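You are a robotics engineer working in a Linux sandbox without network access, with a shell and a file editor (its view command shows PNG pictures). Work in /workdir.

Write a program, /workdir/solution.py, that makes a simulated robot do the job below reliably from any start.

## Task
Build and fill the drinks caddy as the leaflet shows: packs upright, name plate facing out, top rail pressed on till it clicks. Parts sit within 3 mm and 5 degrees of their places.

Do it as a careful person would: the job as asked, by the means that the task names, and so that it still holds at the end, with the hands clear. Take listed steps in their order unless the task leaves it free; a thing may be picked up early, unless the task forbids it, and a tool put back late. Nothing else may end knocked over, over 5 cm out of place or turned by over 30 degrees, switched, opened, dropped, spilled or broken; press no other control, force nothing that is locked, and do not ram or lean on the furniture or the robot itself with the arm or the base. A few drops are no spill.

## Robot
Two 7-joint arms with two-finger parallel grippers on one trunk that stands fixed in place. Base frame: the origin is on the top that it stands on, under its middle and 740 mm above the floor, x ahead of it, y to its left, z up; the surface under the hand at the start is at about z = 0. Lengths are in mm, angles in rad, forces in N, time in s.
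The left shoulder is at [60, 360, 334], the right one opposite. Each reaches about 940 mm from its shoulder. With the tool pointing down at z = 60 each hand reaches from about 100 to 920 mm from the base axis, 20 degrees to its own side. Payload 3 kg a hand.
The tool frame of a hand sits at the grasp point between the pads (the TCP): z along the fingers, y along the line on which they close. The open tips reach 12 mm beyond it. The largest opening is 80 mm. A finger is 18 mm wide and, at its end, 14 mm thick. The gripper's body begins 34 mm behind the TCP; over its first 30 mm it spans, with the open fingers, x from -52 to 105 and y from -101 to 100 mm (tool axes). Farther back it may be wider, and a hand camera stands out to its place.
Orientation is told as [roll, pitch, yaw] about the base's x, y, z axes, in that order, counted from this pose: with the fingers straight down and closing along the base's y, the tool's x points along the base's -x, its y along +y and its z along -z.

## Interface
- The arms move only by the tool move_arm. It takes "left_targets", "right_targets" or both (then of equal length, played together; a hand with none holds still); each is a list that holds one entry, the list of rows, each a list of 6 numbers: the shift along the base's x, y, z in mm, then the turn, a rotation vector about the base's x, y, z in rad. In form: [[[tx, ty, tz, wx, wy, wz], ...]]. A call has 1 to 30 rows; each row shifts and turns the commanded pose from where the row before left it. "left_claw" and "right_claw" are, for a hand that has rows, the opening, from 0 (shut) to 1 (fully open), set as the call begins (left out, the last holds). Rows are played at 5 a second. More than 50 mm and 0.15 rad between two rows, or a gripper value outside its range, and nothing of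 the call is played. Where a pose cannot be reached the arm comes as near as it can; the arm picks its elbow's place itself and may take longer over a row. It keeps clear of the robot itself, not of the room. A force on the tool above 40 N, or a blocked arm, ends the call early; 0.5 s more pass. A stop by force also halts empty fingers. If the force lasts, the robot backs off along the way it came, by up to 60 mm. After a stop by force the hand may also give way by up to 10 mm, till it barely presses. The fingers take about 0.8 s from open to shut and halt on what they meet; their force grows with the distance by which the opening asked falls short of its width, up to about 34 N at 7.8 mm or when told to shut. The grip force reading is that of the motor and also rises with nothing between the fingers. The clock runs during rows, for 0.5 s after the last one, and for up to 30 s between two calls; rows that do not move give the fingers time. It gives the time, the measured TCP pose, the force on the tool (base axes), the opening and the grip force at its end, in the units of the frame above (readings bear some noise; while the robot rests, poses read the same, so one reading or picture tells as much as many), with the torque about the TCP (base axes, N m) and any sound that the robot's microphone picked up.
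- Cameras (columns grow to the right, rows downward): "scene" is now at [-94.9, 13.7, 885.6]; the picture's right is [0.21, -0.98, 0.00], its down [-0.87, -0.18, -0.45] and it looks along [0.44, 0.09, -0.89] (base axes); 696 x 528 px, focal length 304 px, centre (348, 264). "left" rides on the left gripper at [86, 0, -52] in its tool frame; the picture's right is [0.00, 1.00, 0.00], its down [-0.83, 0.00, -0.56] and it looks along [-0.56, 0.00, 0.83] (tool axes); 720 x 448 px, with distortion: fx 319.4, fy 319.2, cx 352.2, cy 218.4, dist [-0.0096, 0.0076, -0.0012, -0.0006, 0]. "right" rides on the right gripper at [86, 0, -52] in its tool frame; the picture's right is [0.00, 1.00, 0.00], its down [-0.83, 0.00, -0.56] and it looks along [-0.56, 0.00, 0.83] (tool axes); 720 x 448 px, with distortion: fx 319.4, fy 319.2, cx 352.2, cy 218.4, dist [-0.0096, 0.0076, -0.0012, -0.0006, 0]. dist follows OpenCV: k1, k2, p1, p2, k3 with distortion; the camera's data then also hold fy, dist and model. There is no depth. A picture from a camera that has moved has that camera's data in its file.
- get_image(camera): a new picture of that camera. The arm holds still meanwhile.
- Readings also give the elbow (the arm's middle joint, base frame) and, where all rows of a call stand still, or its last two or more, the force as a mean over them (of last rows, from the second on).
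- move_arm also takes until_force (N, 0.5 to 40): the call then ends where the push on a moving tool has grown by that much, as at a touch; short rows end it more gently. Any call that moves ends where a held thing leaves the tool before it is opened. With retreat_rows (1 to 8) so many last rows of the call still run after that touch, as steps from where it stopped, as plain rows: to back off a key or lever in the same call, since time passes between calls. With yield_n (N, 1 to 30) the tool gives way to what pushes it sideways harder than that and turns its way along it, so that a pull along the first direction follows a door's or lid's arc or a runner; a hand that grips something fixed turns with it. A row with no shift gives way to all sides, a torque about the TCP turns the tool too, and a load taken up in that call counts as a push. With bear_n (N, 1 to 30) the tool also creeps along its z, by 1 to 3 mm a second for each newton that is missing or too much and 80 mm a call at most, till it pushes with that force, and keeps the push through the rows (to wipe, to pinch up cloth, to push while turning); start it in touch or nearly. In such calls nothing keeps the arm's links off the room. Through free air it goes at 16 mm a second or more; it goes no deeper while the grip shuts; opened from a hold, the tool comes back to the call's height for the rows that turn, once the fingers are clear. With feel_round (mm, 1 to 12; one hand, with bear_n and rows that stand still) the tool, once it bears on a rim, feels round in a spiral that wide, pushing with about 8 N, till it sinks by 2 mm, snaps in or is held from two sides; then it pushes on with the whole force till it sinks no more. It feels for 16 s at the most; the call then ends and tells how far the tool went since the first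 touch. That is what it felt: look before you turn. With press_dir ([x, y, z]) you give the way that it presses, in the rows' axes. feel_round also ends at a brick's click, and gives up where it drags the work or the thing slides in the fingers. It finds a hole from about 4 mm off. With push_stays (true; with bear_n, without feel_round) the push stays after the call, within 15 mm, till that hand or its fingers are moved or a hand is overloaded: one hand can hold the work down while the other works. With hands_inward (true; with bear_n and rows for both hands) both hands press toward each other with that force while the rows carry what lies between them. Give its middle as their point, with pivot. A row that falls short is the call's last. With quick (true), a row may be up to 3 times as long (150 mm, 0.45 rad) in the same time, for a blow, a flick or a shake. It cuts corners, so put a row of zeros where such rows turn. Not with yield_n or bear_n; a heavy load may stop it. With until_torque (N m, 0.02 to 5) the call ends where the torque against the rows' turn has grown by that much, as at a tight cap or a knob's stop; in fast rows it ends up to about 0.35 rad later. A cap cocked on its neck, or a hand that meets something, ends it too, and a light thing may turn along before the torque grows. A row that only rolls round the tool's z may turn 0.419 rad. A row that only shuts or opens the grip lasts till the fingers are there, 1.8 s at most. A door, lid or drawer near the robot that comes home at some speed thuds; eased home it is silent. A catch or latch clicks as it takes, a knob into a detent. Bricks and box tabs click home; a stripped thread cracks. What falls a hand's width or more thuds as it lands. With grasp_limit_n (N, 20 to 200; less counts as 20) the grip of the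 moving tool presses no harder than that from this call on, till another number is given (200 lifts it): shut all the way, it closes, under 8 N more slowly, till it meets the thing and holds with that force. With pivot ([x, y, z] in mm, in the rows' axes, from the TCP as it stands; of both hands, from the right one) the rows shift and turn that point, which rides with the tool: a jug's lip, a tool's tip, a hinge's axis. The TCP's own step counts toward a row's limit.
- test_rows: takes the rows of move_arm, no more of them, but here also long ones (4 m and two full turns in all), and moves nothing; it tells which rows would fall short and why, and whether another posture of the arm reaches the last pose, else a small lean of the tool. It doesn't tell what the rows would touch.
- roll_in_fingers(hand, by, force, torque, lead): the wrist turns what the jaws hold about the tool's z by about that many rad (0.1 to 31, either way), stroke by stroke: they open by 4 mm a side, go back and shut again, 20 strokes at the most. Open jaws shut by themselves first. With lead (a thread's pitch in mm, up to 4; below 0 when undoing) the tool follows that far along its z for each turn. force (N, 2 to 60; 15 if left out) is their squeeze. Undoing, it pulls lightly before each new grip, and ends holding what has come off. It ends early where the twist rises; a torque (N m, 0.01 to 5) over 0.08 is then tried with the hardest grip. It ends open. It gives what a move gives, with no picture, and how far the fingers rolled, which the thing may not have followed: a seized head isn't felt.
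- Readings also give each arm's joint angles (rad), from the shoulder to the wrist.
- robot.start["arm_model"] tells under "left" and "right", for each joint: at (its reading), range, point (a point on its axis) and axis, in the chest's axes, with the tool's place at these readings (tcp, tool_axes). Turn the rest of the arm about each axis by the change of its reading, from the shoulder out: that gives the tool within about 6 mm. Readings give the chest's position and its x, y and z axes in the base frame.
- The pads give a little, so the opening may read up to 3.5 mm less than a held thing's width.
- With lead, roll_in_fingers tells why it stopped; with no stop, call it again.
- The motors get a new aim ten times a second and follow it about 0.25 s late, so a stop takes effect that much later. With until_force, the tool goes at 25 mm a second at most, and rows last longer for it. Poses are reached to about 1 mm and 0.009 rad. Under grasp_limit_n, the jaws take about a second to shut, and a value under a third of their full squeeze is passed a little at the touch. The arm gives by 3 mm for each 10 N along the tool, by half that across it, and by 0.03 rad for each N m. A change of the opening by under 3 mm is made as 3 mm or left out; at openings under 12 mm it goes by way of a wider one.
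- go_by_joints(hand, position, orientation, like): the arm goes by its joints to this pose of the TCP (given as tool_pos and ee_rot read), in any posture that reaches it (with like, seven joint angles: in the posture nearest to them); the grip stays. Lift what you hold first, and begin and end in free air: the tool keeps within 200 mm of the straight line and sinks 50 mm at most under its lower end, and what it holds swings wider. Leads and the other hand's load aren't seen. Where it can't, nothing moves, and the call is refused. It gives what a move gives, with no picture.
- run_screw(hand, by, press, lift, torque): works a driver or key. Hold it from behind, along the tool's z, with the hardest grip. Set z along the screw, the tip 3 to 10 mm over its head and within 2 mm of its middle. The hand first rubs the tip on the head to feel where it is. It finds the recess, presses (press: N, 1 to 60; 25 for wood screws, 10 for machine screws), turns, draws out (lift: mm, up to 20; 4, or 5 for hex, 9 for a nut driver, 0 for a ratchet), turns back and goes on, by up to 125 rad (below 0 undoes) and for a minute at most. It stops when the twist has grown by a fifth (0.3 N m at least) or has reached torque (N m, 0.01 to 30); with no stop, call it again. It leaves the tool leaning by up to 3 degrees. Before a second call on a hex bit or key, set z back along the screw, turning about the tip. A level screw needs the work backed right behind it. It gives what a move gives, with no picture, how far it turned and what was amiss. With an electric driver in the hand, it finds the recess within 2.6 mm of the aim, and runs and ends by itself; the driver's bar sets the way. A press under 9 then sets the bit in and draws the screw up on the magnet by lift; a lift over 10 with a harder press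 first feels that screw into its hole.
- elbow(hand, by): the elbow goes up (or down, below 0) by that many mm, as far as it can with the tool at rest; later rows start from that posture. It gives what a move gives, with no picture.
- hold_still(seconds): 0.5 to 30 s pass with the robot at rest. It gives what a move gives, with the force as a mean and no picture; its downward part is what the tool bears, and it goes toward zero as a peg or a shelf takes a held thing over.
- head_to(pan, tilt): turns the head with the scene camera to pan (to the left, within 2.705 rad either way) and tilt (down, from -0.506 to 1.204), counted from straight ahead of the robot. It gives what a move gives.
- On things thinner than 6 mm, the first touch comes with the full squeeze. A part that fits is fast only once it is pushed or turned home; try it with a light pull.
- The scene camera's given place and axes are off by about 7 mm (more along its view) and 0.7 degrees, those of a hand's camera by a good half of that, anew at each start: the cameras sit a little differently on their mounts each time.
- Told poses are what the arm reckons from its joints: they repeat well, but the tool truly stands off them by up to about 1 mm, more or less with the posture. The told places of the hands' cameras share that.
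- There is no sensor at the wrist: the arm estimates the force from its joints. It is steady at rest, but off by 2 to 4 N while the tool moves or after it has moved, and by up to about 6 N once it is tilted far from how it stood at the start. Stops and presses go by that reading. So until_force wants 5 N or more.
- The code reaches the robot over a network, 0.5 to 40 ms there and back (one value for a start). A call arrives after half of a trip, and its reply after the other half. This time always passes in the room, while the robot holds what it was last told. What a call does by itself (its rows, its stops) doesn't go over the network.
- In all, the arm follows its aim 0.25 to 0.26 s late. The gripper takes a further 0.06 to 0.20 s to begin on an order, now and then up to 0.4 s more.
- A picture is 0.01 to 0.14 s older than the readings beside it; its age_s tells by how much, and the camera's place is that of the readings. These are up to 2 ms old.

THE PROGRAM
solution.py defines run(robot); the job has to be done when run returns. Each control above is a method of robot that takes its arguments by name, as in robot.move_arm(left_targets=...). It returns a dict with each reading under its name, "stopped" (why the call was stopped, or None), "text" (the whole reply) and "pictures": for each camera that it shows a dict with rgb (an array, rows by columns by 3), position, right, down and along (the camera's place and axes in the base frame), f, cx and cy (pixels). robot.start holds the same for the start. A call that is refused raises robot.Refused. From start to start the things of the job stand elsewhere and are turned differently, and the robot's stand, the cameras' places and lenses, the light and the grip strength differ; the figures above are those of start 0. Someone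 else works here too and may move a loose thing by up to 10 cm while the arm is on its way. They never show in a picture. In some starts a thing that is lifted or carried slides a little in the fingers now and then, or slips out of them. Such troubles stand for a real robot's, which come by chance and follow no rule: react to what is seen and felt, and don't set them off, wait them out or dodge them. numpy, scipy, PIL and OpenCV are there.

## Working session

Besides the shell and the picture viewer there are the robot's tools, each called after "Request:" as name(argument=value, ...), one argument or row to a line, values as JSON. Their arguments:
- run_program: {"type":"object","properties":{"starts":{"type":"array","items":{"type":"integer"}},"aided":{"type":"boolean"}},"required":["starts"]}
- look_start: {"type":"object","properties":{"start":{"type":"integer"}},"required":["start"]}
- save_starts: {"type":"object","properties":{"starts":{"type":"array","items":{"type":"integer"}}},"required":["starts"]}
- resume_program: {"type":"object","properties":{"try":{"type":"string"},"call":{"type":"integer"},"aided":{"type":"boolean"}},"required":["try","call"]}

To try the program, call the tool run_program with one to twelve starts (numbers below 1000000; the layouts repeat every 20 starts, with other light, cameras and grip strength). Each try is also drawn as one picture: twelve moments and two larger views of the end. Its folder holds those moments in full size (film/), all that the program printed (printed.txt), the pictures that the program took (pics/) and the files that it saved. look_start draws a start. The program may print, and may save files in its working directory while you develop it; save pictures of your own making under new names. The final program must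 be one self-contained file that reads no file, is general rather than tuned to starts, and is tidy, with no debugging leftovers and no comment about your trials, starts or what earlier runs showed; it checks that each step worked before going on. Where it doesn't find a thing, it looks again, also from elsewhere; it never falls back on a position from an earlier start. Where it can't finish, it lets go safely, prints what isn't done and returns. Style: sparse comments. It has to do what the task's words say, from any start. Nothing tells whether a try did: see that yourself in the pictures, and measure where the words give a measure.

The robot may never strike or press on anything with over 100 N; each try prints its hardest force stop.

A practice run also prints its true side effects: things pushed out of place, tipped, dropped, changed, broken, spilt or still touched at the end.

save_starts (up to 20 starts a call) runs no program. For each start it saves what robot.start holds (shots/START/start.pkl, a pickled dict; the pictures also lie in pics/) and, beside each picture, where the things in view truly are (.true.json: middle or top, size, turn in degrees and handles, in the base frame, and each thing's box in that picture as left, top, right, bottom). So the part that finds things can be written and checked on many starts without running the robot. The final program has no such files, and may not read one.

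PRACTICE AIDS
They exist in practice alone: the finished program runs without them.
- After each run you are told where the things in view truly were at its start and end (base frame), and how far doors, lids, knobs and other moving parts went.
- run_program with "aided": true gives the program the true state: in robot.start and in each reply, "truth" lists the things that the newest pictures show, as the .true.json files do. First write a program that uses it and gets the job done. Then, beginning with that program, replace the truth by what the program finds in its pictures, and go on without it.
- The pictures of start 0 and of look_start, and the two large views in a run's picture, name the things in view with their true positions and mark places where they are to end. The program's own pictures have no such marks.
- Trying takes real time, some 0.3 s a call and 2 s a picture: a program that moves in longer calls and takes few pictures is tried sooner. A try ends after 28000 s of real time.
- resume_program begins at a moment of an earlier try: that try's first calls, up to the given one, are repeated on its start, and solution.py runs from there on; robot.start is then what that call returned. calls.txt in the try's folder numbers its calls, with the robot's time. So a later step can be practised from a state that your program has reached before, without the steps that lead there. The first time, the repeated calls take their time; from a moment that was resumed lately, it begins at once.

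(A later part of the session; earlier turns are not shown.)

Request:
run_program(
  starts=[149,150,151,152,154,158],
  aided=true,
)

```text
start 149: the program ran to its end; ended at 353 s after 150 calls; force stops 0; side effects: none; picture: runs/032_start149/film.png
truly, at the start (base frame, mm): caddy base middle [322.0, 213.0, 9.0], turned -178.0 degrees; long side middle [224.0, 478.0, 37.0], turned -85.0 degrees; long side middle [288.0, 484.0, 37.0], turned -85.0 degrees; thick middle wall middle [358.0, 491.0, 44.0], turned -85.0 degrees; dark divider middle [226.0, -55.0, 33.0], turned 0.0 degrees; dark divider middle [226.0, -195.0, 33.0], turned 0.0 degrees; dark divider middle [272.0, -55.0, 33.0], turned 0.0 degrees; dark divider middle [272.0, -195.0, 33.0], turned 0.0 degrees; dark divider middle [318.0, -55.0, 33.0], turned 0.0 degrees; name plate middle [318.0, -195.0, 27.0], turned -90.0 degrees; orange drink pack middle [446.0, -89.0, 51.0], turned -90.0 degrees; cocoa drink pack middle [380.0, -161.0, 51.0], turned -90.0 degrees; lemon drink pack middle [533.0, -265.0, 13.0], turned 86.0 degrees; mint drink pack middle [362.0, -15.0, 51.0], turned -171.0 degrees; berry drink pack middle [380.0, -233.0, 51.0], turned -90.0 degrees; coffee drink pack middle [446.0, -161.0, 51.0], turned -90.0 degrees
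truly, at the end (base frame, mm): caddy base middle [321.0, 213.0, 9.0], turned -178.0 degrees; long side middle [320.0, 253.0, 37.0], turned -178.0 degrees; long side middle [322.0, 172.0, 37.0], turned -178.0 degrees; thick middle wall middle [322.0, 213.0, 44.0], turned -178.0 degrees; dark divider middle [226.0, -55.0, 33.0], turned 0.0 degrees; dark divider middle [226.0, -195.0, 33.0], turned 0.0 degrees; dark divider middle [272.0, -55.0, 33.0], turned 0.0 degrees; dark divider middle [272.0, -195.0, 33.0], turned 0.0 degrees; dark divider middle [318.0, -55.0, 33.0], turned 0.0 degrees; name plate middle [318.0, -195.0, 27.0], turned -90.0 degrees; orange drink pack middle [446.0, -89.0, 51.0], turned -90.0 degrees; cocoa drink pack middle [380.0, -161.0, 51.0], turned -90.0 degrees; lemon drink pack middle [533.0, -265.0, 13.0], turned 86.0 degrees; mint drink pack middle [362.0, -15.0, 51.0], turned -171.0 degrees; berry drink pack middle [380.0, -233.0, 51.0], turned -90.0 degrees; coffee drink pack middle [446.0, -161.0, 51.0], turned -90.0 degrees
Trying again: test drop

start 150: the program ran to its end; ended at 653 s after 241 calls; force stops 0; side effects: none; picture: runs/032_start150/film.png
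truly, at the start (base frame, mm): caddy base middle [300.0, 208.0, 9.0], turned -177.0 degrees; long side middle [238.0, 485.0, 37.0], turned -90.0 degrees; long side middle [303.0, 485.0, 37.0], turned -90.0 degrees; thick middle wall middle [373.0, 485.0, 44.0], turned -90.0 degrees; dark divider middle [226.0, -55.0, 33.0], turned 0.0 degrees; dark divider middle [226.0, -195.0, 33.0], turned 0.0 degrees; dark divider middle [272.0, -55.0, 33.0], turned 0.0 degrees; dark divider middle [272.0, -195.0, 33.0], turned 0.0 degrees; dark divider middle [318.0, -55.0, 33.0], turned 0.0 degrees; name plate middle [318.0, -195.0, 27.0], turned -90.0 degrees; orange drink pack middle [446.0, -89.0, 51.0], turned -90.0 degrees; cocoa drink pack middle [380.0, -161.0, 51.0], turned -90.0 degrees; lemon drink pack middle [446.0, -233.0, 51.0], turned -90.0 degrees; mint drink pack middle [379.0, -4.0, 51.0], turned -27.0 degrees; berry drink pack middle [380.0, -233.0, 51.0], turned -90.0 degrees; coffee drink pack middle [446.0, -161.0, 51.0], turned -90.0 degrees
truly, at the end (base frame, mm): caddy base middle [300.0, 208.0, 9.0], turned -177.0 degrees; long side middle [297.0, 249.0, 37.0], turned -177.0 degrees; long side middle [303.0, 156.0, 38.0], turned -177.0 degrees; thick middle wall middle [373.0, 199.0, 26.0], turned 178.0 degrees; dark divider middle [226.0, -55.0, 33.0], turned 0.0 degrees; dark divider middle [226.0, -195.0, 33.0], turned 0.0 degrees; dark divider middle [272.0, -55.0, 33.0], turned 0.0 degrees; dark divider middle [272.0, -195.0, 33.0], turned 0.0 degrees; dark divider middle [318.0, -55.0, 33.0], turned 0.0 degrees; name plate middle [318.0, -195.0, 27.0], turned -90.0 degrees; orange drink pack middle [446.0, -89.0, 51.0], turned -90.0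 degrees; cocoa drink pack middle [380.0, -161.0, 51.0], turned -90.0 degrees; lemon drink pack middle [446.0, -233.0, 51.0], turned -90.0 degrees; mint drink pack middle [379.0, -4.0, 51.0], turned -27.0 degrees; berry drink pack middle [380.0, -233.0, 51.0], turned -90.0 degrees; coffee drink pack middle [446.0, -161.0, 51.0], turned -90.0 degrees
Trying again: test drop
The long side still leans.
Trying again: the middle wall lay where no grip suited it
Trying again: the middle wall lay where no grip suited it
= o(s, *a, **k); log('      lag', G(s.aim, s.T), 'q', s.q); return r
  File "solution.py", line 1055, in rows
    self.call("move_arm", **{self.side + "_targets": [steps]}, **options)
    ~~~~~~~~~^^^^^^^^^^^^^^^^^^^^^^^^^^^^^^^^^^^^^^^^^^^^^^^^^^^^^^^^^^^^
  File "solution.py", line 986, in call
    reply = getattr(self.robot, control)(**arguments)
  File "solution.py", line 2439, in g
    if time.time() - D.t0 > D.limit: D.limit = 1e9; raise RuntimeError('real time limit')
                                                    ^^^^^^^^^^^^^^^^^^^^^^^^^^^^^^^^^^^^^
RuntimeError: real time limit

start 151: the program ran to its end; ended at 559 s after 241 calls; force stops 0; side effects: none; picture: runs/032_start151/film.png
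truly, at the start (base frame, mm): caddy base middle [318.0, 184.0, 9.0], turned -96.0 degrees; long side middle [238.0, 485.0, 37.0], turned -90.0 degrees; long side middle [303.0, 485.0, 37.0], turned -90.0 degrees; thick middle wall middle [373.0, 485.0, 44.0], turned -90.0 degrees; dark divider middle [223.0, -56.0, 33.0], turned -1.0 degrees; dark divider middle [222.0, -196.0, 33.0], turned -1.0 degrees; dark divider middle [269.0, -57.0, 33.0], turned -1.0 degrees; dark divider middle [268.0, -197.0, 33.0], turned -1.0 degrees; dark divider middle [315.0, -57.0, 33.0], turned -1.0 degrees; name plate middle [314.0, -197.0, 27.0], turned -91.0 degrees; orange drink pack middle [460.0, -49.0, 51.0], turned 81.0 degrees; cocoa drink pack middle [376.0, -164.0, 51.0], turned -91.0 degrees; lemon drink pack middle [459.0, -260.0, 51.0], turned -177.0 degrees; mint drink pack middle [378.0, -20.0, 51.0], turned -91.0 degrees; berry drink pack middle [392.0, -242.0, 51.0], turned 100.0 degrees; coffee drink pack middle [442.0, -164.0, 51.0], turned -91.0 degrees
truly, at the end (base frame, mm): caddy base middle [318.0, 185.0, 9.0], turned -96.0 degrees; long side middle [278.0, 189.0, 37.0], turned 84.0 degrees; long side middle [354.0, 181.0, 37.0], turned 84.0 degrees; thick middle wall middle [318.0, 184.0, 44.0], turned 84.0 degrees; dark divider middle [165.0, -87.0, 33.0], turned 9.0 degrees; dark divider middle [187.0, -225.0, 33.0], turned 9.0 degrees; dark divider middle [210.0, -79.0, 33.0], turned 9.0 degrees; dark divider middle [233.0, -218.0, 33.0], turned 9.0 degrees; dark divider middle [261.0, -72.0, 33.0], turned 9.0 degrees; name plate middle [279.0, -210.0, 27.0], turned -81.0 degrees; orange drink pack middle [401.0, -39.0, 51.0], turned 90.0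 degrees; cocoa drink pack middle [337.0, -166.0, 51.0], turned -81.0 degrees; lemon drink pack middle [435.0, -246.0, 51.0], turned -167.0 degrees; mint drink pack middle [314.0, -24.0, 51.0], turned -81.0 degrees; berry drink pack middle [365.0, -241.0, 51.0], turned 104.0 degrees; coffee drink pack middle [402.0, -156.0, 51.0], turned -81.0 degrees
Trying again: test drop
The long side still leans.

start 152: the program ran to its end; ended at 556 s after 245 calls; force stops 0; side effects: none; picture: runs/032_start152/film.png
truly, at the start (base frame, mm): caddy base middle [236.0, 184.0, 9.0], turned -161.0 degrees; long side middle [225.0, 508.0, 37.0], turned -96.0 degrees; long side middle [289.0, 502.0, 37.0], turned -96.0 degrees; thick middle wall middle [359.0, 495.0, 44.0], turned -96.0 degrees; dark divider middle [226.0, -55.0, 33.0], turned 0.0 degrees; dark divider middle [226.0, -195.0, 33.0], turned 0.0 degrees; dark divider middle [272.0, -55.0, 33.0], turned 0.0 degrees; dark divider middle [272.0, -195.0, 33.0], turned 0.0 degrees; dark divider middle [318.0, -55.0, 33.0], turned 0.0 degrees; name plate middle [318.0, -195.0, 27.0], turned -90.0 degrees; orange drink pack middle [537.0, -61.0, 15.0], turned -67.0 degrees; cocoa drink pack middle [380.0, -161.0, 51.0], turned -90.0 degrees; lemon drink pack middle [448.0, -330.0, 23.0], turned 68.0 degrees; mint drink pack middle [399.0, -7.0, 51.0], turned 75.0 degrees; berry drink pack middle [380.0, -233.0, 51.0], turned -90.0 degrees; coffee drink pack middle [465.0, -178.0, 51.0], turned 2.0 degrees
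truly, at the end (base frame, mm): caddy base middle [234.0, 183.0, 9.0], turned -161.0 degrees; long side middle [221.0, 221.0, 37.0], turned -161.0 degrees; long side middle [249.0, 140.0, 37.0], turned -161.0 degrees; thick middle wall middle [234.0, 183.0, 44.0], turned 19.0 degrees; dark divider middle [226.0, -55.0, 33.0], turned 0.0 degrees; dark divider middle [226.0, -195.0, 33.0], turned 0.0 degrees; dark divider middle [272.0, -55.0, 33.0], turned 0.0 degrees; dark divider middle [269.0, -195.0, 33.0], turned 0.0 degrees; dark divider middle [318.0, -51.0, 33.0], turned 0.0 degrees; name plate middle [318.0, -149.0, 27.0], turned -90.0 degrees; orange drink pack middle [537.0, -61.0, 15.0], turned -67.0 degrees; cocoa drink pack middle [445.0, -101.0, 23.0], turned -25.0 degrees; lemon drink pack middle [448.0, -330.0, 23.0], turned 68.0 degrees; mint drink pack middle [416.0, 103.0, 23.0], turned -95.0 degrees; berry drink pack middle [436.0, -232.0, 23.0], turned -89.0 degrees; coffee drink pack middle [466.0, -178.0, 51.0], turned 1.0 degrees
Trying again: test drop
The long side still leans.

start 154: the program ran to its end; ended at 546 s after 199 calls; force stops 0; side effects: none; picture: runs/032_start154/film.png
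truly, at the start (base frame, mm): caddy base middle [298.0, 180.0, 9.0], turned -88.0 degrees; long side middle [238.0, 485.0, 37.0], turned -90.0 degrees; long side middle [303.0, 485.0, 37.0], turned -90.0 degrees; thick middle wall middle [373.0, 485.0, 44.0], turned -90.0 degrees; dark divider middle [226.0, -55.0, 33.0], turned 0.0 degrees; dark divider middle [226.0, -195.0, 33.0], turned 0.0 degrees; dark divider middle [272.0, -55.0, 33.0], turned 0.0 degrees; dark divider middle [272.0, -195.0, 33.0], turned 0.0 degrees; dark divider middle [318.0, -55.0, 33.0], turned 0.0 degrees; name plate middle [318.0, -195.0, 27.0], turned -90.0 degrees; orange drink pack middle [466.0, -189.0, 51.0], turned -65.0 degrees; cocoa drink pack middle [412.0, -150.0, 51.0], turned -94.0 degrees; lemon drink pack middle [468.0, -252.0, 51.0], turned 25.0 degrees; mint drink pack middle [380.0, -17.0, 51.0], turned -90.0 degrees; berry drink pack middle [408.0, -255.0, 51.0], turned 104.0 degrees; coffee drink pack middle [419.0, 47.0, 41.0], turned 91.0 degrees
truly, at the end (base frame, mm): caddy base middle [295.0, 220.0, 9.0], turned -87.0 degrees; long side middle [255.0, 217.0, 37.0], turned 93.0 degrees; long side middle [337.0, 221.0, 37.0], turned 93.0 degrees; thick middle wall middle [304.0, 221.0, 45.0], turned 93.0 degrees; dark divider middle [226.0, -55.0, 33.0], turned 0.0 degrees; dark divider middle [226.0, -195.0, 33.0], turned 0.0 degrees; dark divider middle [272.0, -55.0, 33.0], turned 0.0 degrees; dark divider middle [272.0, -195.0, 33.0], turned 0.0 degrees; dark divider middle [318.0, -55.0, 33.0], turned 0.0 degrees; name plate middle [318.0, -195.0, 27.0], turned -90.0 degrees; orange drink pack middle [466.0, -189.0, 51.0], turned -65.0 degrees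; cocoa drink pack middle [412.0, -150.0, 51.0], turned -94.0 degrees; lemon drink pack middle [468.0, -252.0, 51.0], turned 25.0 degrees; mint drink pack middle [380.0, -17.0, 51.0], turned -90.0 degrees; berry drink pack middle [408.0, -255.0, 51.0], turned 104.0 degrees; coffee drink pack middle [419.0, 47.0, 41.0], turned 91.0 degrees
Trying again: test drop
Trying again: the middle wall lay where no grip suited it
Trying again: the middle wall lay where no grip suited it
 "solution.py", line 2497, in _
    v = o(s); v.pic = D.pics; D.last = v
  File "solution.py", line 1134, in look
    return View(self.call("get_image", camera=self.side)["pictures"][self.side], self)
                ~~~~~~~~~^^^^^^^^^^^^^^^^^^^^^^^^^^^^^^^
  File "solution.py", line 986, in call
    reply = getattr(self.robot, control)(**arguments)
  File "solution.py", line 2439, in g
    if time.time() - D.t0 > D.limit: D.limit = 1e9; raise RuntimeError('real time limit')
                                                    ^^^^^^^^^^^^^^^^^^^^^^^^^^^^^^^^^^^^^
RuntimeError: real time limit

start 158: the program ran to its end; ended at 409 s after 164 calls; force stops 0; side effects: none; picture: runs/032_start158/film.png
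truly, at the start (base frame, mm): caddy base middle [258.0, 92.0, 9.0], turned -31.0 degrees; long side middle [231.0, 388.0, 37.0], turned -86.0 degrees; long side middle [296.0, 392.0, 37.0], turned -86.0 degrees; thick middle wall middle [366.0, 396.0, 44.0], turned -86.0 degrees; dark divider middle [226.0, -155.0, 33.0], turned 0.0 degrees; dark divider middle [226.0, -295.0, 33.0], turned 0.0 degrees; dark divider middle [272.0, -155.0, 33.0], turned 0.0 degrees; dark divider middle [272.0, -295.0, 33.0], turned 0.0 degrees; dark divider middle [318.0, -155.0, 33.0], turned 0.0 degrees; name plate middle [318.0, -295.0, 27.0], turned -90.0 degrees; orange drink pack middle [446.0, -189.0, 51.0], turned -90.0 degrees; cocoa drink pack middle [380.0, -261.0, 51.0], turned -90.0 degrees; lemon drink pack middle [444.0, -437.0, 23.0], turned 75.0 degrees; mint drink pack middle [403.0, -93.0, 51.0], turned 80.0 degrees; berry drink pack middle [380.0, -333.0, 51.0], turned -90.0 degrees; coffee drink pack middle [531.0, -295.0, 13.0], turned 67.0 degrees
truly, at the end (base frame, mm): caddy base middle [258.0, 92.0, 9.0], turned -31.0 degrees; long side middle [279.0, 126.0, 37.0], turned 149.0 degrees; long side middle [236.0, 57.0, 37.0], turned 149.0 degrees; thick middle wall middle [257.0, 92.0, 44.0], turned 149.0 degrees; dark divider middle [226.0, -155.0, 33.0], turned 0.0 degrees; dark divider middle [226.0, -295.0, 33.0], turned 0.0 degrees; dark divider middle [272.0, -155.0, 33.0], turned 0.0 degrees; dark divider middle [272.0, -295.0, 33.0], turned 0.0 degrees; dark divider middle [318.0, -155.0, 33.0], turned 0.0 degrees; name plate middle [318.0, -295.0, 27.0], turned -90.0 degrees; orange drink pack middle [446.0, -189.0, 51.0], turned -90.0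 degrees; cocoa drink pack middle [380.0, -261.0, 51.0], turned -90.0 degrees; lemon drink pack middle [444.0, -437.0, 23.0], turned 75.0 degrees; mint drink pack middle [403.0, -93.0, 51.0], turned 80.0 degrees; berry drink pack middle [380.0, -333.0, 51.0], turned -90.0 degrees; coffee drink pack middle [531.0, -295.0, 13.0], turned 67.0 degrees
Trying again: test drop
Trying again: it may have slid in the fingers
```

```bash
cd /workdir; ls; ls runs | tail -20; wc -l src/*.py; for s in 151 152; do echo == $s; grep -E "DROPPED|DRAG|SHOVE|STROKE|found again|TAKE|HANDOVER|PRINT|STOP" runs/032_start$s/log.txt | cut -c1-200 | head -70; done
```

```text
__pycache__
dev
pics
runs
shots
solution.py
src
start0
v
027_start138
027_start139
028_start136
029_start125
030_start139
031_start140
031_start141
031_start142
031_start143
031_start144
031_start145
031_start146
031_start147
031_start148
032_start149
032_start150
032_start151
032_start152
032_start154
032_start158
   182 src/a_geom.py
   227 src/b_parts.py
   227 src/c_vision.py
   307 src/d_search.py
   191 src/e_arm.py
   177 src/f_cell.py
   283 src/g_scene.py
   487 src/h_handling.py
   332 src/i_job.py
  2413 total
== 151
[57 111s r294] TAKE long side left [237.6 485.4  10.3   0.2   0.   90. ] grasp [  0.    0.   49.  180.  -34.4 180. ] w 6.0 cost 3.1 goal [276.9 188.6   9.7  -0.   -0.  -96.3]
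[77 185s r417]     move_arm l 10 {'until_force': 7} p [277.3, 186.7, 63.2] F [1.1, 0.6, 0.3] w 5.8 gf 31.6 STOP in row 10 (left hand): touch 
[78 188s r425]     move_arm l 12 {'until_force': 14} p [277.8, 188.4, 59.3] F [1.4, -3.6, 0.6] w 5.8 gf 32.3 STOP in row 12 (left hand): touch 
[82 193s r435] TAKE long side left [302.7 485.5  10.    0.1  -0.1  90. ] grasp [  0.    0.   46.  180.  -21.8 180. ] w 6.0 cost 0.8 goal [358.4 179.9  10.2   0.    0.  -96.4]
[100 230s r519]     move_arm l 10 {'until_force': 7} p [359.3, 178.5, 60.9] F [-1.0, -0.5, 1.9] w 5.8 gf 32.1 STOP in row 10 (left hand): touch 
[101 233s r527]     move_arm l 12 {'until_force': 14} p [359.7, 180.2, 56.9] F [0.9, -1.7, 2.3] w 5.8 gf 32.3 STOP in row 12 (left hand): touch 
[105 237s r538] TAKE middle wall left [373.  485.5  10.2  -0.1  -0.1  90. ] grasp [  0.    0.   44.  180.  -11.5 180. ] w 16.0 cost 1.9 goal [317.8 184.9   9.8   0.    0.  -96.2]
[114 259s r587] DROPPED middle wall 23 of 30 [352.5 236.3 144.4   1.6  -3.  -59.2] on base [-54.8  29.  144.6   1.6  -3.   37. ]
[114 259s r587] PRINT Trying again: test drop
[126 277s r807] found again [322.1 247.1  20.9  49.6  -2.4  81.8] truth thick middle wall [348.0, 243.0, 43.0] d=[-0.4 -0.5 -0. ] yaw 82.0 tilt 50 lost: []
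[126 277s r807] STROKE left on base [ -28.    52.9   75.3 -180.   -21.8  -90. ] [  0.   -11.95   0.  ]
[128 316s r848]     move_arm l 11 {'until_force': 7} p [374.7, 206.7, 76.6] F [2.9, 0.1, 0.1] w 0.0 gf 25.3 STOP in row 11 (left hand): touch 
[145 348s r898] STROKE right on base [ 28.  -52.   75.5 180.   21.8  90. ] [ 0.   11.05  0.  ]
[147 356s r910]     move_arm r 11 {'until_force': 7} p [263.4, 163.0, 78.4] F [0.3, -1.0, 0.3] w 0.0 gf 24.8 STOP in row 9 (right hand): touch 
[159 376s r948] STROKE right on base [-28.   53.5  75.1 180.   21.8  90. ] [  0.   -12.54   0.  ]
[161 388s r962]     move_arm r 11 {'until_force': 7} p [374.6, 206.9, 76.2] F [1.3, 0.8, 0.4] w 0.0 gf 25.0 STOP in row 11 (right hand): touch 
[175 410s r998] STROKE right on base [-28.   53.8  75.1 180.   21.8  90. ] [ -0.   -12.77   0.  ]
[177 422s r1012]     move_arm r 11 {'until_force': 7} p [375.3, 206.6, 76.1] F [0.4, -0.9, 0.0] w 0.0 gf 24.5 STOP in row 10 (right hand): touch 
[191 444s r1051] PRINT The long side still leans.
[191 444s r1056] TAKE middle wall left [322.1 247.1  20.9  49.6  -2.4  81.8] grasp [118.   11.   28.7 -98.   -3.2 158.4] w 55.78464832812387 cost 16.1 goal None
[200 470s r1093] HANDOVER from left middle wall [118.   11.3  28.7 -98.   -3.2 158.4]
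[209 495s r1174] HANDOVER from left middle wall [120.3  11.8  27.4 -93.6  -2.6 146.4]
[233 542s r1318]     move_arm r 10 {'until_force': 7} p [318.7, 186.6, 58.6] F [-0.6, 0.1, 2.6] w 16.0 gf 31.6 STOP in row 10 (right hand): touch 
== 152
[51 95s r210] TAKE long side left [224.2 507.6   9.6   0.1   0.   84.4] grasp [  0.    0.   49.  180.  -34.4 180. ] w 6.0 cost 3.4 goal [222.5 222.3   9.5  -0.1   0.   19.3]
[72 164s r326]     move_arm l 10 {'until_force': 7} p [224.8, 223.4, 62.9] F [0.1, 1.0, 0.9] w 5.8 gf 33.0 STOP in row 10 (left hand): touch 
[73 167s r333]     move_arm l 12 {'until_force': 14} p [222.6, 222.7, 59.3] F [3.6, 3.4, 1.2] w 5.8 gf 33.2 STOP in row 11 (left hand): touch 
[76 169s r339] TAKE long side left [288.9 501.2   9.9   0.1   0.   84.3] grasp [  0.    0.   46.  180.  -21.8 180. ] w 6.0 cost 0.8 goal [249.  146.   10.1   0.    0.   19.5]
[96 203s r423]     move_arm l 10 {'until_force': 7} p [250.4, 145.6, 59.5] F [0.4, 2.4, 0.7] w 5.8 gf 33.5 STOP in row 10 (left hand): touch 
[97 206s r431]     move_arm l 12 {'until_force': 14} p [248.4, 144.4, 55.6] F [3.3, 3.1, 1.5] w 5.8 gf 32.9 STOP in row 12 (left hand): touch 
[101 211s r441] TAKE middle wall left [358.6 494.3   9.9  -0.    0.   84.3] grasp [100.    0.   44.  180.   11.5  -0. ] w 16.0 cost 4.4 goal [234.8 183.7   9.5   0.    0.   19.2]
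[113 230s r474] DROPPED middle wall 12 of 15 [263.8 203.6 143.   -0.   -0.   26.4] on base [ -33.9   -9.2  143.5    0.    -0.  -172.9]
[113 230s r474] PRINT Trying again: test drop
[127 261s r586] found again [275.6 207.5  20.3  52.9  -2.1  20.2] truth thick middle wall [284.0, 182.0, 41.0] d=[ 0.3 -0.2 -0.2] yaw -160.0 tilt 54 lost: []
[127 261s r587] STROKE right on base [ -28.    53.7   75.1 -180.   -34.4  -90. ] [ -0.   -12.71   0.  ]
[129 296s r621]     move_arm r 11 {'until_force': 7} p [279.2, 142.1, 77.7] F [0.3, 0.7, 2.2] w 0.0 gf 25.2 STOP in row 10 (right hand): touch 
[140 317s r665] STROKE left on base [-28.  -52.1  75.5 180.  -34.4 -45. ] [-0.   11.07  0.  ]
[148 340s r696]     move_arm l 11 {'until_force': 7} p [245.2, 241.4, 79.0] F [1.4, 0.4, 2.1] w 0.0 gf 25.3 STOP in row 9 (left hand): touch 
[165 376s r755] STROKE right on base [ -28.    53.5   75.1 -180.   -34.4  -90. ] [  0.   -12.51   0.  ]
[167 383s r764]     move_arm r 11 {'until_force': 7} p [278.9, 141.8, 77.6] F [0.5, 0.7, 1.8] w 0.0 gf 26.3 STOP in row 10 (right hand): touch 
[178 404s r805] STROKE right on base [ -28.    53.5   75.1 -180.   -34.4  -90. ] [ -0.   -12.52   0.  ]
[181 416s r820]     move_arm r 11 {'until_force': 7} p [279.8, 141.7, 77.5] F [0.6, 0.1, 2.5] w 0.0 gf 16.6 STOP in row 10 (right hand): touch 
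[192 437s r856] PRINT The long side still leans.
[192 437s r861] TAKE middle wall right [275.6 207.5  20.3  52.9  -2.1  20.2] grasp [118.    7.5  28.1 -98.4  -1.7 168.7] w 55.78464832812387 cost 14.1 goal None
[200 456s r889] HANDOVER from right middle wall [117.6   7.3  28.1 -98.4  -1.7 168.8]
[213 495s r1005] HANDOVER from right middle wall [123.    5.4  27.9 -96.9  -6.9 132.6]
[237 542s r1134]     move_arm l 10 {'until_force': 7} p [237.4, 184.2, 59.4] F [-0.7, 0.4, -0.7] w 16.0 gf 32.7 STOP in row 10 (left hand): touch 
[238 544s r1144]     move_arm l 12 {'until_force': 14} p [235.4, 183.2, 55.5] F [4.0, 2.6, 1.1] w 16.0 gf 33.4 STOP in row 11 (left hand): touch 
```

```bash
cd /workdir; sed -n '/^\[192 /,/^\[240 /p' runs/032_start152/log.txt | cut -c1-190 | head -90; ls runs/032_start152 | head -30
```

```text
[192 437s r855] spot base pic 48 True sup 0.54 [ 234.9  183.4   -0.6    0.     0.  -160.8] moved [-0.02  0.22  0.15  0.    0.    0.01] truth caddy base [235.0, 184.0, 9.0] d=[-0.1 -0.6 -0.6]
[192 437s r856] LEANS pic 48 [('long side', array([  0. ,  41. ,  10. ,  13.5,   0. , 180. ]))]
[192 437s r856] PRINT The long side still leans.
[192 437s r859] === INSTALL middle wall
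[192 437s r861] TAKE middle wall right [275.6 207.5  20.3  52.9  -2.1  20.2] grasp [118.    7.5  28.1 -98.4  -1.7 168.7] w 55.78464832812387 cost 14.1 goal None
[193 448s r873]     move_arm r 22 {'right_claw': 0.85} p [386.3, 249.4, 82.2] F [0.7, 2.2, 2.7] w 67.7 gf 0.1  
[193 448s r873]       lag [ 0.39 -0.03 -0.4  -0.17 -0.07 -0.06] q [ 1.36  1.2  -0.46  0.85  0.18  1.62  0.75]
[194 450s r876]     go_by_joints r 0 {'hand': 'right'} p [386.1, 249.4, 82.6] F [-0.3, 0.9, 2.0] w 67.7 gf 0.1  
[195 450s r877]     move_arm r 1 {} p [385.9, 249.3, 82.4] F [-0.3, 0.8, 2.0] w 67.7 gf 0.1  
[195 450s r877]       lag [-0.01 -0.13 -0.2  -0.2   0.05 -0.06] q [ 1.15  1.15 -0.01  0.85 -0.21  1.62  0.89]
[195 450s r877] STRAIGHTEN right [ 1.36  1.2  -0.46  0.85  0.18  1.62  0.75] -> [ 1.15  1.15 -0.01  0.85 -0.21  1.62  0.89] lag [-0.01 -0.13 -0.2  -0.2   0.05 -0.06]
[196 450s r878] spot middle wall pic 52 True sup 0.77 [275.9 208.1  19.8  52.9  -2.2  20.9] moved [ 0.31  0.6  -0.55  0.05 -0.09  0.63] truth thick middle wall [284.0, 183.0, 40.0] d=[ 0.8 -
[196 450s r879] close on middle wall right [275.9 208.1  19.8  52.9  -2.2  20.9] grasp [118.    7.5  28.1 -98.4  -1.7 168.7] truth thick middle wall [284.0, 183.0, 40.0] d=[ 0.8 -0.5  0.2] y
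[197 452s r882]     move_arm r 4 {'until_force': 10} p [390.2, 238.6, 58.1] F [-0.8, 2.2, 1.9] w 67.7 gf 0.0  
[197 452s r882]       lag [ 0.19 -0.08  0.19  0.14  0.17 -0.22] q [ 1.13  1.13 -0.    0.96 -0.21  1.53  0.89]
[198 453s r883]     move_arm r 3 {'until_force': 10} p [391.4, 233.5, 47.2] F [-1.6, 1.4, 3.0] w 67.7 gf 0.0  
[198 453s r883]       lag [-0.3   0.16  0.03 -0.03 -0.05 -0.16] q [ 1.13  1.13 -0.01  0.99 -0.22  1.5   0.89]
[199 455s r886]     move_arm r 1 {'right_claw': 0.0} p [391.4, 233.5, 47.0] F [-1.6, 1.4, 3.1] w 54.4 gf 32.4  
[199 455s r886]       lag [-0.3   0.16 -0.17 -0.03 -0.05 -0.16] q [ 1.13  1.13 -0.01  0.99 -0.22  1.5   0.89]
[199 455s r886] closed True [117.6   7.3  28.1 -98.4  -1.7 168.8]
[200 456s r889]     move_arm r 4 {} p [392.3, 233.4, 87.2] F [-0.6, 1.1, 1.6] w 54.1 gf 33.0  
[200 456s r889]       lag [ 0.6   0.05  0.03 -0.    0.08  0.23] q [ 1.13  1.05 -0.01  1.02 -0.23  1.54  0.88]
[200 456s r889] taken True
[200 456s r889] HANDOVER from right middle wall [117.6   7.3  28.1 -98.4  -1.7 168.8]
[201 464s r911]     move_arm r 24 {} p [559.9, -190.6, 200.3] F [0.1, 0.5, 1.3] w 53.7 gf 31.0  
[201 464s r911]       lag [-0.11 -0.17  0.21 -0.07  0.1   0.16] q [ 0.53  0.27 -0.46  2.16  1.01  1.21  0.94]
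[202 466s r914]     go_by_joints r 0 {'hand': 'right'} p [559.9, -190.3, 200.1] F [0.1, 0.9, -0.2] w 53.7 gf 30.6  
[203 466s r916]     move_arm r 1 {} p [559.8, -190.3, 199.9] F [0.2, 0.9, -0.3] w 53.7 gf 30.7  
[203 466s r916]       lag [-0.21  0.13 -0.18  0.1   0.25 -0.31] q [ 0.11  0.25 -0.01  2.18  0.93  1.13  1.  ]
[203 466s r916] STRAIGHTEN right [ 0.53  0.27 -0.46  2.16  1.01  1.21  0.94] -> [ 0.11  0.25 -0.01  2.18  0.93  1.13  1.  ] lag [-0.21  0.13 -0.18  0.1   0.25 -0.31]
[204 466s r917] grasp middle wall pic 53 sup 0.28 change in tool [ 0.26 -0.17  2.72  1.07  4.1  -0.03] at [579.1 -81.3 252.2  69.9  38.8 -88.4] truth thick middle wall [535.0, -70.0, 193.0] 
[204 466s r917] INSPECT middle wall [117.   17.7  30.3 -99.6  -1.  172.9]
[205 474s r940]     move_arm r 24 {} p [560.2, -189.6, 200.1] F [0.3, 0.2, 0.1] w 53.7 gf 30.8  
[205 474s r940]       lag [-0.1   0.43 -0.05 -0.05  0.   -0.22] q [ 0.19  0.2   0.01  2.19  0.59  0.97 -0.23]
[206 481s r960]     move_arm l 29 {'left_claw': 1.0} p [563.4, -55.8, 283.7] F [-0.4, 3.7, -1.0] w 79.9 gf 0.0  
[206 481s r960]       lag [-0.12 -0.27 -0.07  0.    0.19 -0.03] q [ 0.18  0.31  0.45  1.91  0.52  0.81 -1.17]
[207 482s r965]     go_by_joints l 0 {'hand': 'left'} p [563.7, -55.6, 283.7] F [-0.5, 1.9, -2.6] w 79.9 gf 0.1  
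[208 483s r967]     move_arm l 1 {} p [563.7, -55.6, 283.7] F [-0.4, 1.8, -1.7] w 79.9 gf 0.2  
[208 483s r967]       lag [ 0.18 -0.07 -0.08 -0.21  0.1  -0.  ] q [ 0.6   0.28 -0.01  1.89  0.69  0.88 -1.27]
[208 483s r967] STRAIGHTEN left [ 0.18  0.31  0.45  1.91  0.52  0.81 -1.17] -> [ 0.6   0.28 -0.01  1.89  0.69  0.88 -1.27] lag [ 0.18 -0.07 -0.08 -0.21  0.1  -0.  ]
[210 483s r979] grasp middle wall pic 55 sup 0.43 change in tool [-3.76 -0.94 -2.93  0.24  1.39 -0.1 ] at [ 466.8 -130.8  138.2  111.   -32.4  -17.5] truth thick middle wall [468.0, -161.0, 
[211 492s r999]     move_arm l 28 {} p [469.9, 743.5, 274.8] F [0.4, 0.0, -1.2] w 79.9 gf 0.1  
[211 492s r999]       lag [-0.29  0.4   0.19 -0.15  0.06 -0.05] q [-0.24  0.12 -0.52  2.09  0.07  0.95 -0.06]
[212 494s r1003]     go_by_joints l 0 {'hand': 'left'} p [469.8, 743.8, 274.8] F [0.2, 1.2, -0.8] w 79.9 gf 0.1  
[213 495s r1005]     move_arm l 1 {} p [470.0, 743.6, 274.8] F [0.2, 1.2, -0.8] w 79.9 gf 0.0  
[213 495s r1005]       lag [-0.19  0.5   0.19 -0.15  0.06 -0.16] q [-0.7   0.1  -0.05  2.09  0.01  0.95 -0.01]
[213 495s r1005] STRAIGHTEN left [-0.24  0.12 -0.52  2.09  0.07  0.95 -0.06] -> [-0.7   0.1  -0.05  2.09  0.01  0.95 -0.01] lag [-0.19  0.5   0.19 -0.15  0.06 -0.16]
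[213 495s r1005] inspected [123.    5.4  27.9 -96.9  -6.9 132.6]
[213 495s r1005] HANDOVER from right middle wall [123.    5.4  27.9 -96.9  -6.9 132.6]
[214 501s r1020]     move_arm r 23 {} p [479.6, -90.2, 229.5] F [1.5, 1.0, 1.8] w 53.7 gf 30.3  
[214 501s r1020]       lag [-0.14  0.04 -0.22 -0.01 -0.09  0.25] q [0.13 0.25 0.03 2.37 1.47 1.48 1.6 ]
[215 501s r1022] grasp middle wall pic 56 sup 0.60 change in tool [-2.82  0.77  0.65 -0.68 -0.9   0.15] at [ 533.9   22.9  229.3   17.3   12.8 -114.7] truth thick middle wall [519.0, 22.0, 2
[216 507s r1036]     move_arm l 24 {'left_claw': 0.35} p [511.1, 30.8, 309.5] F [-1.5, 0.9, -2.4] w 28.2 gf 0.0  
[216 507s r1036]       lag [ 0.05 -0.11  0.4  -0.01 -0.01 -0.07] q [-0.16 -0.09  0.77  2.31  0.3   0.62  1.44]
[217 509s r1040]     go_by_joints l 0 {'hand': 'left'} p [511.0, 30.4, 309.4] F [0.0, 1.4, -1.5] w 28.2 gf 0.1  
[218 510s r1042]     move_arm l 1 {} p [510.9, 30.4, 309.5] F [-0.2, 1.3, -1.4] w 28.2 gf 0.1  
[218 510s r1042]       lag [-0.15 -0.51  0.4   0.09 -0.07  0.04] q [ 0.45 -0.07  0.17  2.31  0.21  0.6   1.51]
[218 510s r1042] STRAIGHTEN left [-0.16 -0.09  0.77  2.31  0.3   0.62  1.44] -> [ 0.45 -0.07  0.17  2.31  0.21  0.6   1.51] lag [-0.15 -0.51  0.4   0.09 -0.07  0.04]
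[219 510s r1043] close on middle wall left [ 534.3   22.8  229.1   17.7   12.8 -114.5] grasp [  0.    0.   44.  180.  -21.8  -0. ] truth thick middle wall [520.0, 22.0, 260.0] d=[ 1.9 -1.4  
[220 512s r1047]     move_arm l 4 {'until_force': 10} p [516.0, 23.4, 281.5] F [0.3, 2.1, -0.7] w 28.2 gf 0.0  
[220 512s r1047]       lag [-0.37 -0.24 -0.25 -0.13  0.11 -0.06] q [ 0.45 -0.01  0.17  2.32  0.23  0.53  1.5 ]
[221 513s r1050]     move_arm l 4 {'until_force': 10} p [519.1, 21.1, 270.1] F [-0.3, 1.4, -0.7] w 28.2 gf 0.0  
[221 513s r1050]       lag [ 0.15  0.36 -0.54 -0.11 -0.08 -0.1 ] q [0.45 0.02 0.18 2.32 0.21 0.49 1.5 ]
[222 514s r1053]     move_arm l 1 {'left_claw': 0.0} p [518.8, 21.1, 270.2] F [-2.3, 2.7, -1.3] w 17.7 gf 32.8  
[222 514s r1053]       lag [-0.15  0.36 -0.44 -0.44 -0.94 -0.66] q [0.45 0.02 0.18 2.33 0.22 0.47 1.49]
[222 514s r1053] closed True [ -0.6   0.   43.7 180.  -21.7  -0. ]
[222 514s r1053] let go middle wall on base [-229.3  250.   230.2   17.3   12.9   46.2]
[223 515s r1055]     move_arm r 1 {'right_claw': 0.85} p [479.5, -90.4, 229.4] F [1.8, 1.0, 3.3] w 67.7 gf 0.1  
[223 515s r1055]       lag [-0.24 -0.16 -0.32  0.05 -0.13 -0.18] q [0.13 0.25 0.03 2.37 1.48 1.48 1.59]
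[224 516s r1058]     move_arm r 5 {} p [487.5, -129.4, 234.3] F [1.4, 1.0, 2.6] w 67.7 gf 0.0  
[224 516s r1058]       lag [-0.46 -0.31 -0.17  0.05 -0.13 -0.18] q [ 0.08  0.24 -0.01  2.36  1.4   1.54  1.6 ]
[225 520s r1067]     move_arm r 18 {} p [470.0, -742.4, 274.5] F [0.5, 0.4, 1.5] w 67.7 gf 0.1  
[225 520s r1067]       lag [-0.42 -0.2   0.18  0.14  0.05 -0.08] q [-0.31  0.11 -0.45  2.1   0.06  0.95 -0.04]
[226 522s r1071]     go_by_joints r 0 {'hand': 'right'} p [470.4, -742.3, 274.3] F [0.3, 1.3, 0.2] w 67.7 gf 0.0  
[227 523s r1072]     move_arm r 1 {} p [470.4, -742.3, 274.2] F [0.2, 1.2, 0.2] w 67.7 gf 0.1  
[227 523s r1072]       lag [-0.02 -0.1  -0.12  0.14  0.05 -0.2 ] q [-0.71  0.1  -0.04  2.1   0.01  0.95  0.  ]
[227 523s r1072] STRAIGHTEN right [-0.31  0.11 -0.45  2.1   0.06  0.95 -0.04] -> [-0.71  0.1  -0.04  2.1   0.01  0.95  0.  ] lag [-0.02 -0.1  -0.12  0.14  0.05 -0.2 ]
[228 525s r1081]     move_arm l 10 {} p [236.2, 183.8, 182.4] F [1.3, 1.5, 1.3] w 16.0 gf 33.1  
[228 525s r1081]       lag [-0.01  0.01 -0.56 -0.06 -0.03 -0.07] q [ 0.57 -0.56  0.05  3.02  0.41  0.96  0.66]
[229 525s r1083] grasp middle wall pic 58 sup 0.70 change in tool [-0.07  0.03  0.68 -0.01 -0.06 -0.06] at [ 234.8  183.4  137.8    0.1    0.2 -160.8] truth thick middle wall [235.0, 183.0, 
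[229 525s r1083] spot base pic 58 True sup 0.64 [ 234.9  183.6   -0.8    0.     0.  -160.6] moved [-0.    0.13 -0.18  0.    0.    0.15] truth caddy base [235.0, 184.0, 9.0] d=[-0.1 -0.4 -0.8
[230 531s r1100]     move_arm l 25 {'until_force': 10} p [236.4, 183.6, 70.1] F [0.4, 0.6, 0.3] w 16.0 gf 32.6  
[230 531s r1100]       lag [-0.02 -0.24 -0.44 -0.   -0.04  0.1 ] q [ 0.57 -0.05  0.15  3.    0.75  0.51  0.35]
[231 531s r1102] grasp middle wall pic 59 sup 0.80 change in tool [-0.04  0.    0.51  0.03  0.16 -0.01] at [ 234.9  183.1   25.     0.1   -0.  -160.4] truth thick middle wall [235.0, 183.0, 
[231 531s r1102] spot base pic 59 False sup 0.45 [ 234.9  183.6   -0.8    0.     0.  -160.6] moved [0. 0. 0. 0. 0. 0.] truth caddy base [235.0, 184.0, 9.0] d=[-0.1 -0.4 -0.8] yaw -161.0 tilt
[231 531s r1102] align from [ 0.95  0.7   1.71  0.9  -2.41 -0.2 ]
[232 533s r1107]     move_arm l 5 {} p [237.2, 184.7, 71.7] F [-0.6, 1.3, 1.1] w 16.0 gf 32.9  
[232 533s r1107]       lag [-0.14  0.41 -0.14  0.01  0.06  0.  ] q [ 0.58 -0.07  0.17  3.01  0.74  0.47  0.38]
[233 534s r1111]     move_arm l 5 {} p [237.5, 184.0, 71.5] F [-0.8, 1.5, -0.1] w 16.0 gf 33.2  
[233 534s r1111]       lag [-0.02  0.1  -0.38  0.01  0.06  0.06] q [ 0.58 -0.07  0.17  3.01  0.74  0.46  0.38]
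calls.txt
film
film.png
log.txt
o022_spot_longside.jpg
o023_grasp_longside.jpg
o023_spot_base.jpg
o024_grasp_longside.jpg
o024_spot_base.jpg
o025_sits_longside.jpg
o025_spot_base.jpg
o026_spot_longside.jpg
o027_grasp_longside.jpg
o027_spot_base.jpg
o028_grasp_longside.jpg
o028_spot_base.jpg
o029_sits_longside.jpg
o029_spot_base.jpg
o030_spot_middlewall.jpg
o031_spot_base.jpg
o035_again_middlewall.jpg
o036_spot_base.jpg
o040_spot_base.jpg
o044_spot_base.jpg
o048_spot_base.jpg
o052_spot_middlewall.jpg
o053_grasp_middlewall.jpg
o055_grasp_middlewall.jpg
o056_grasp_middlewall.jpg
o057_pass_middlewall.jpg
```

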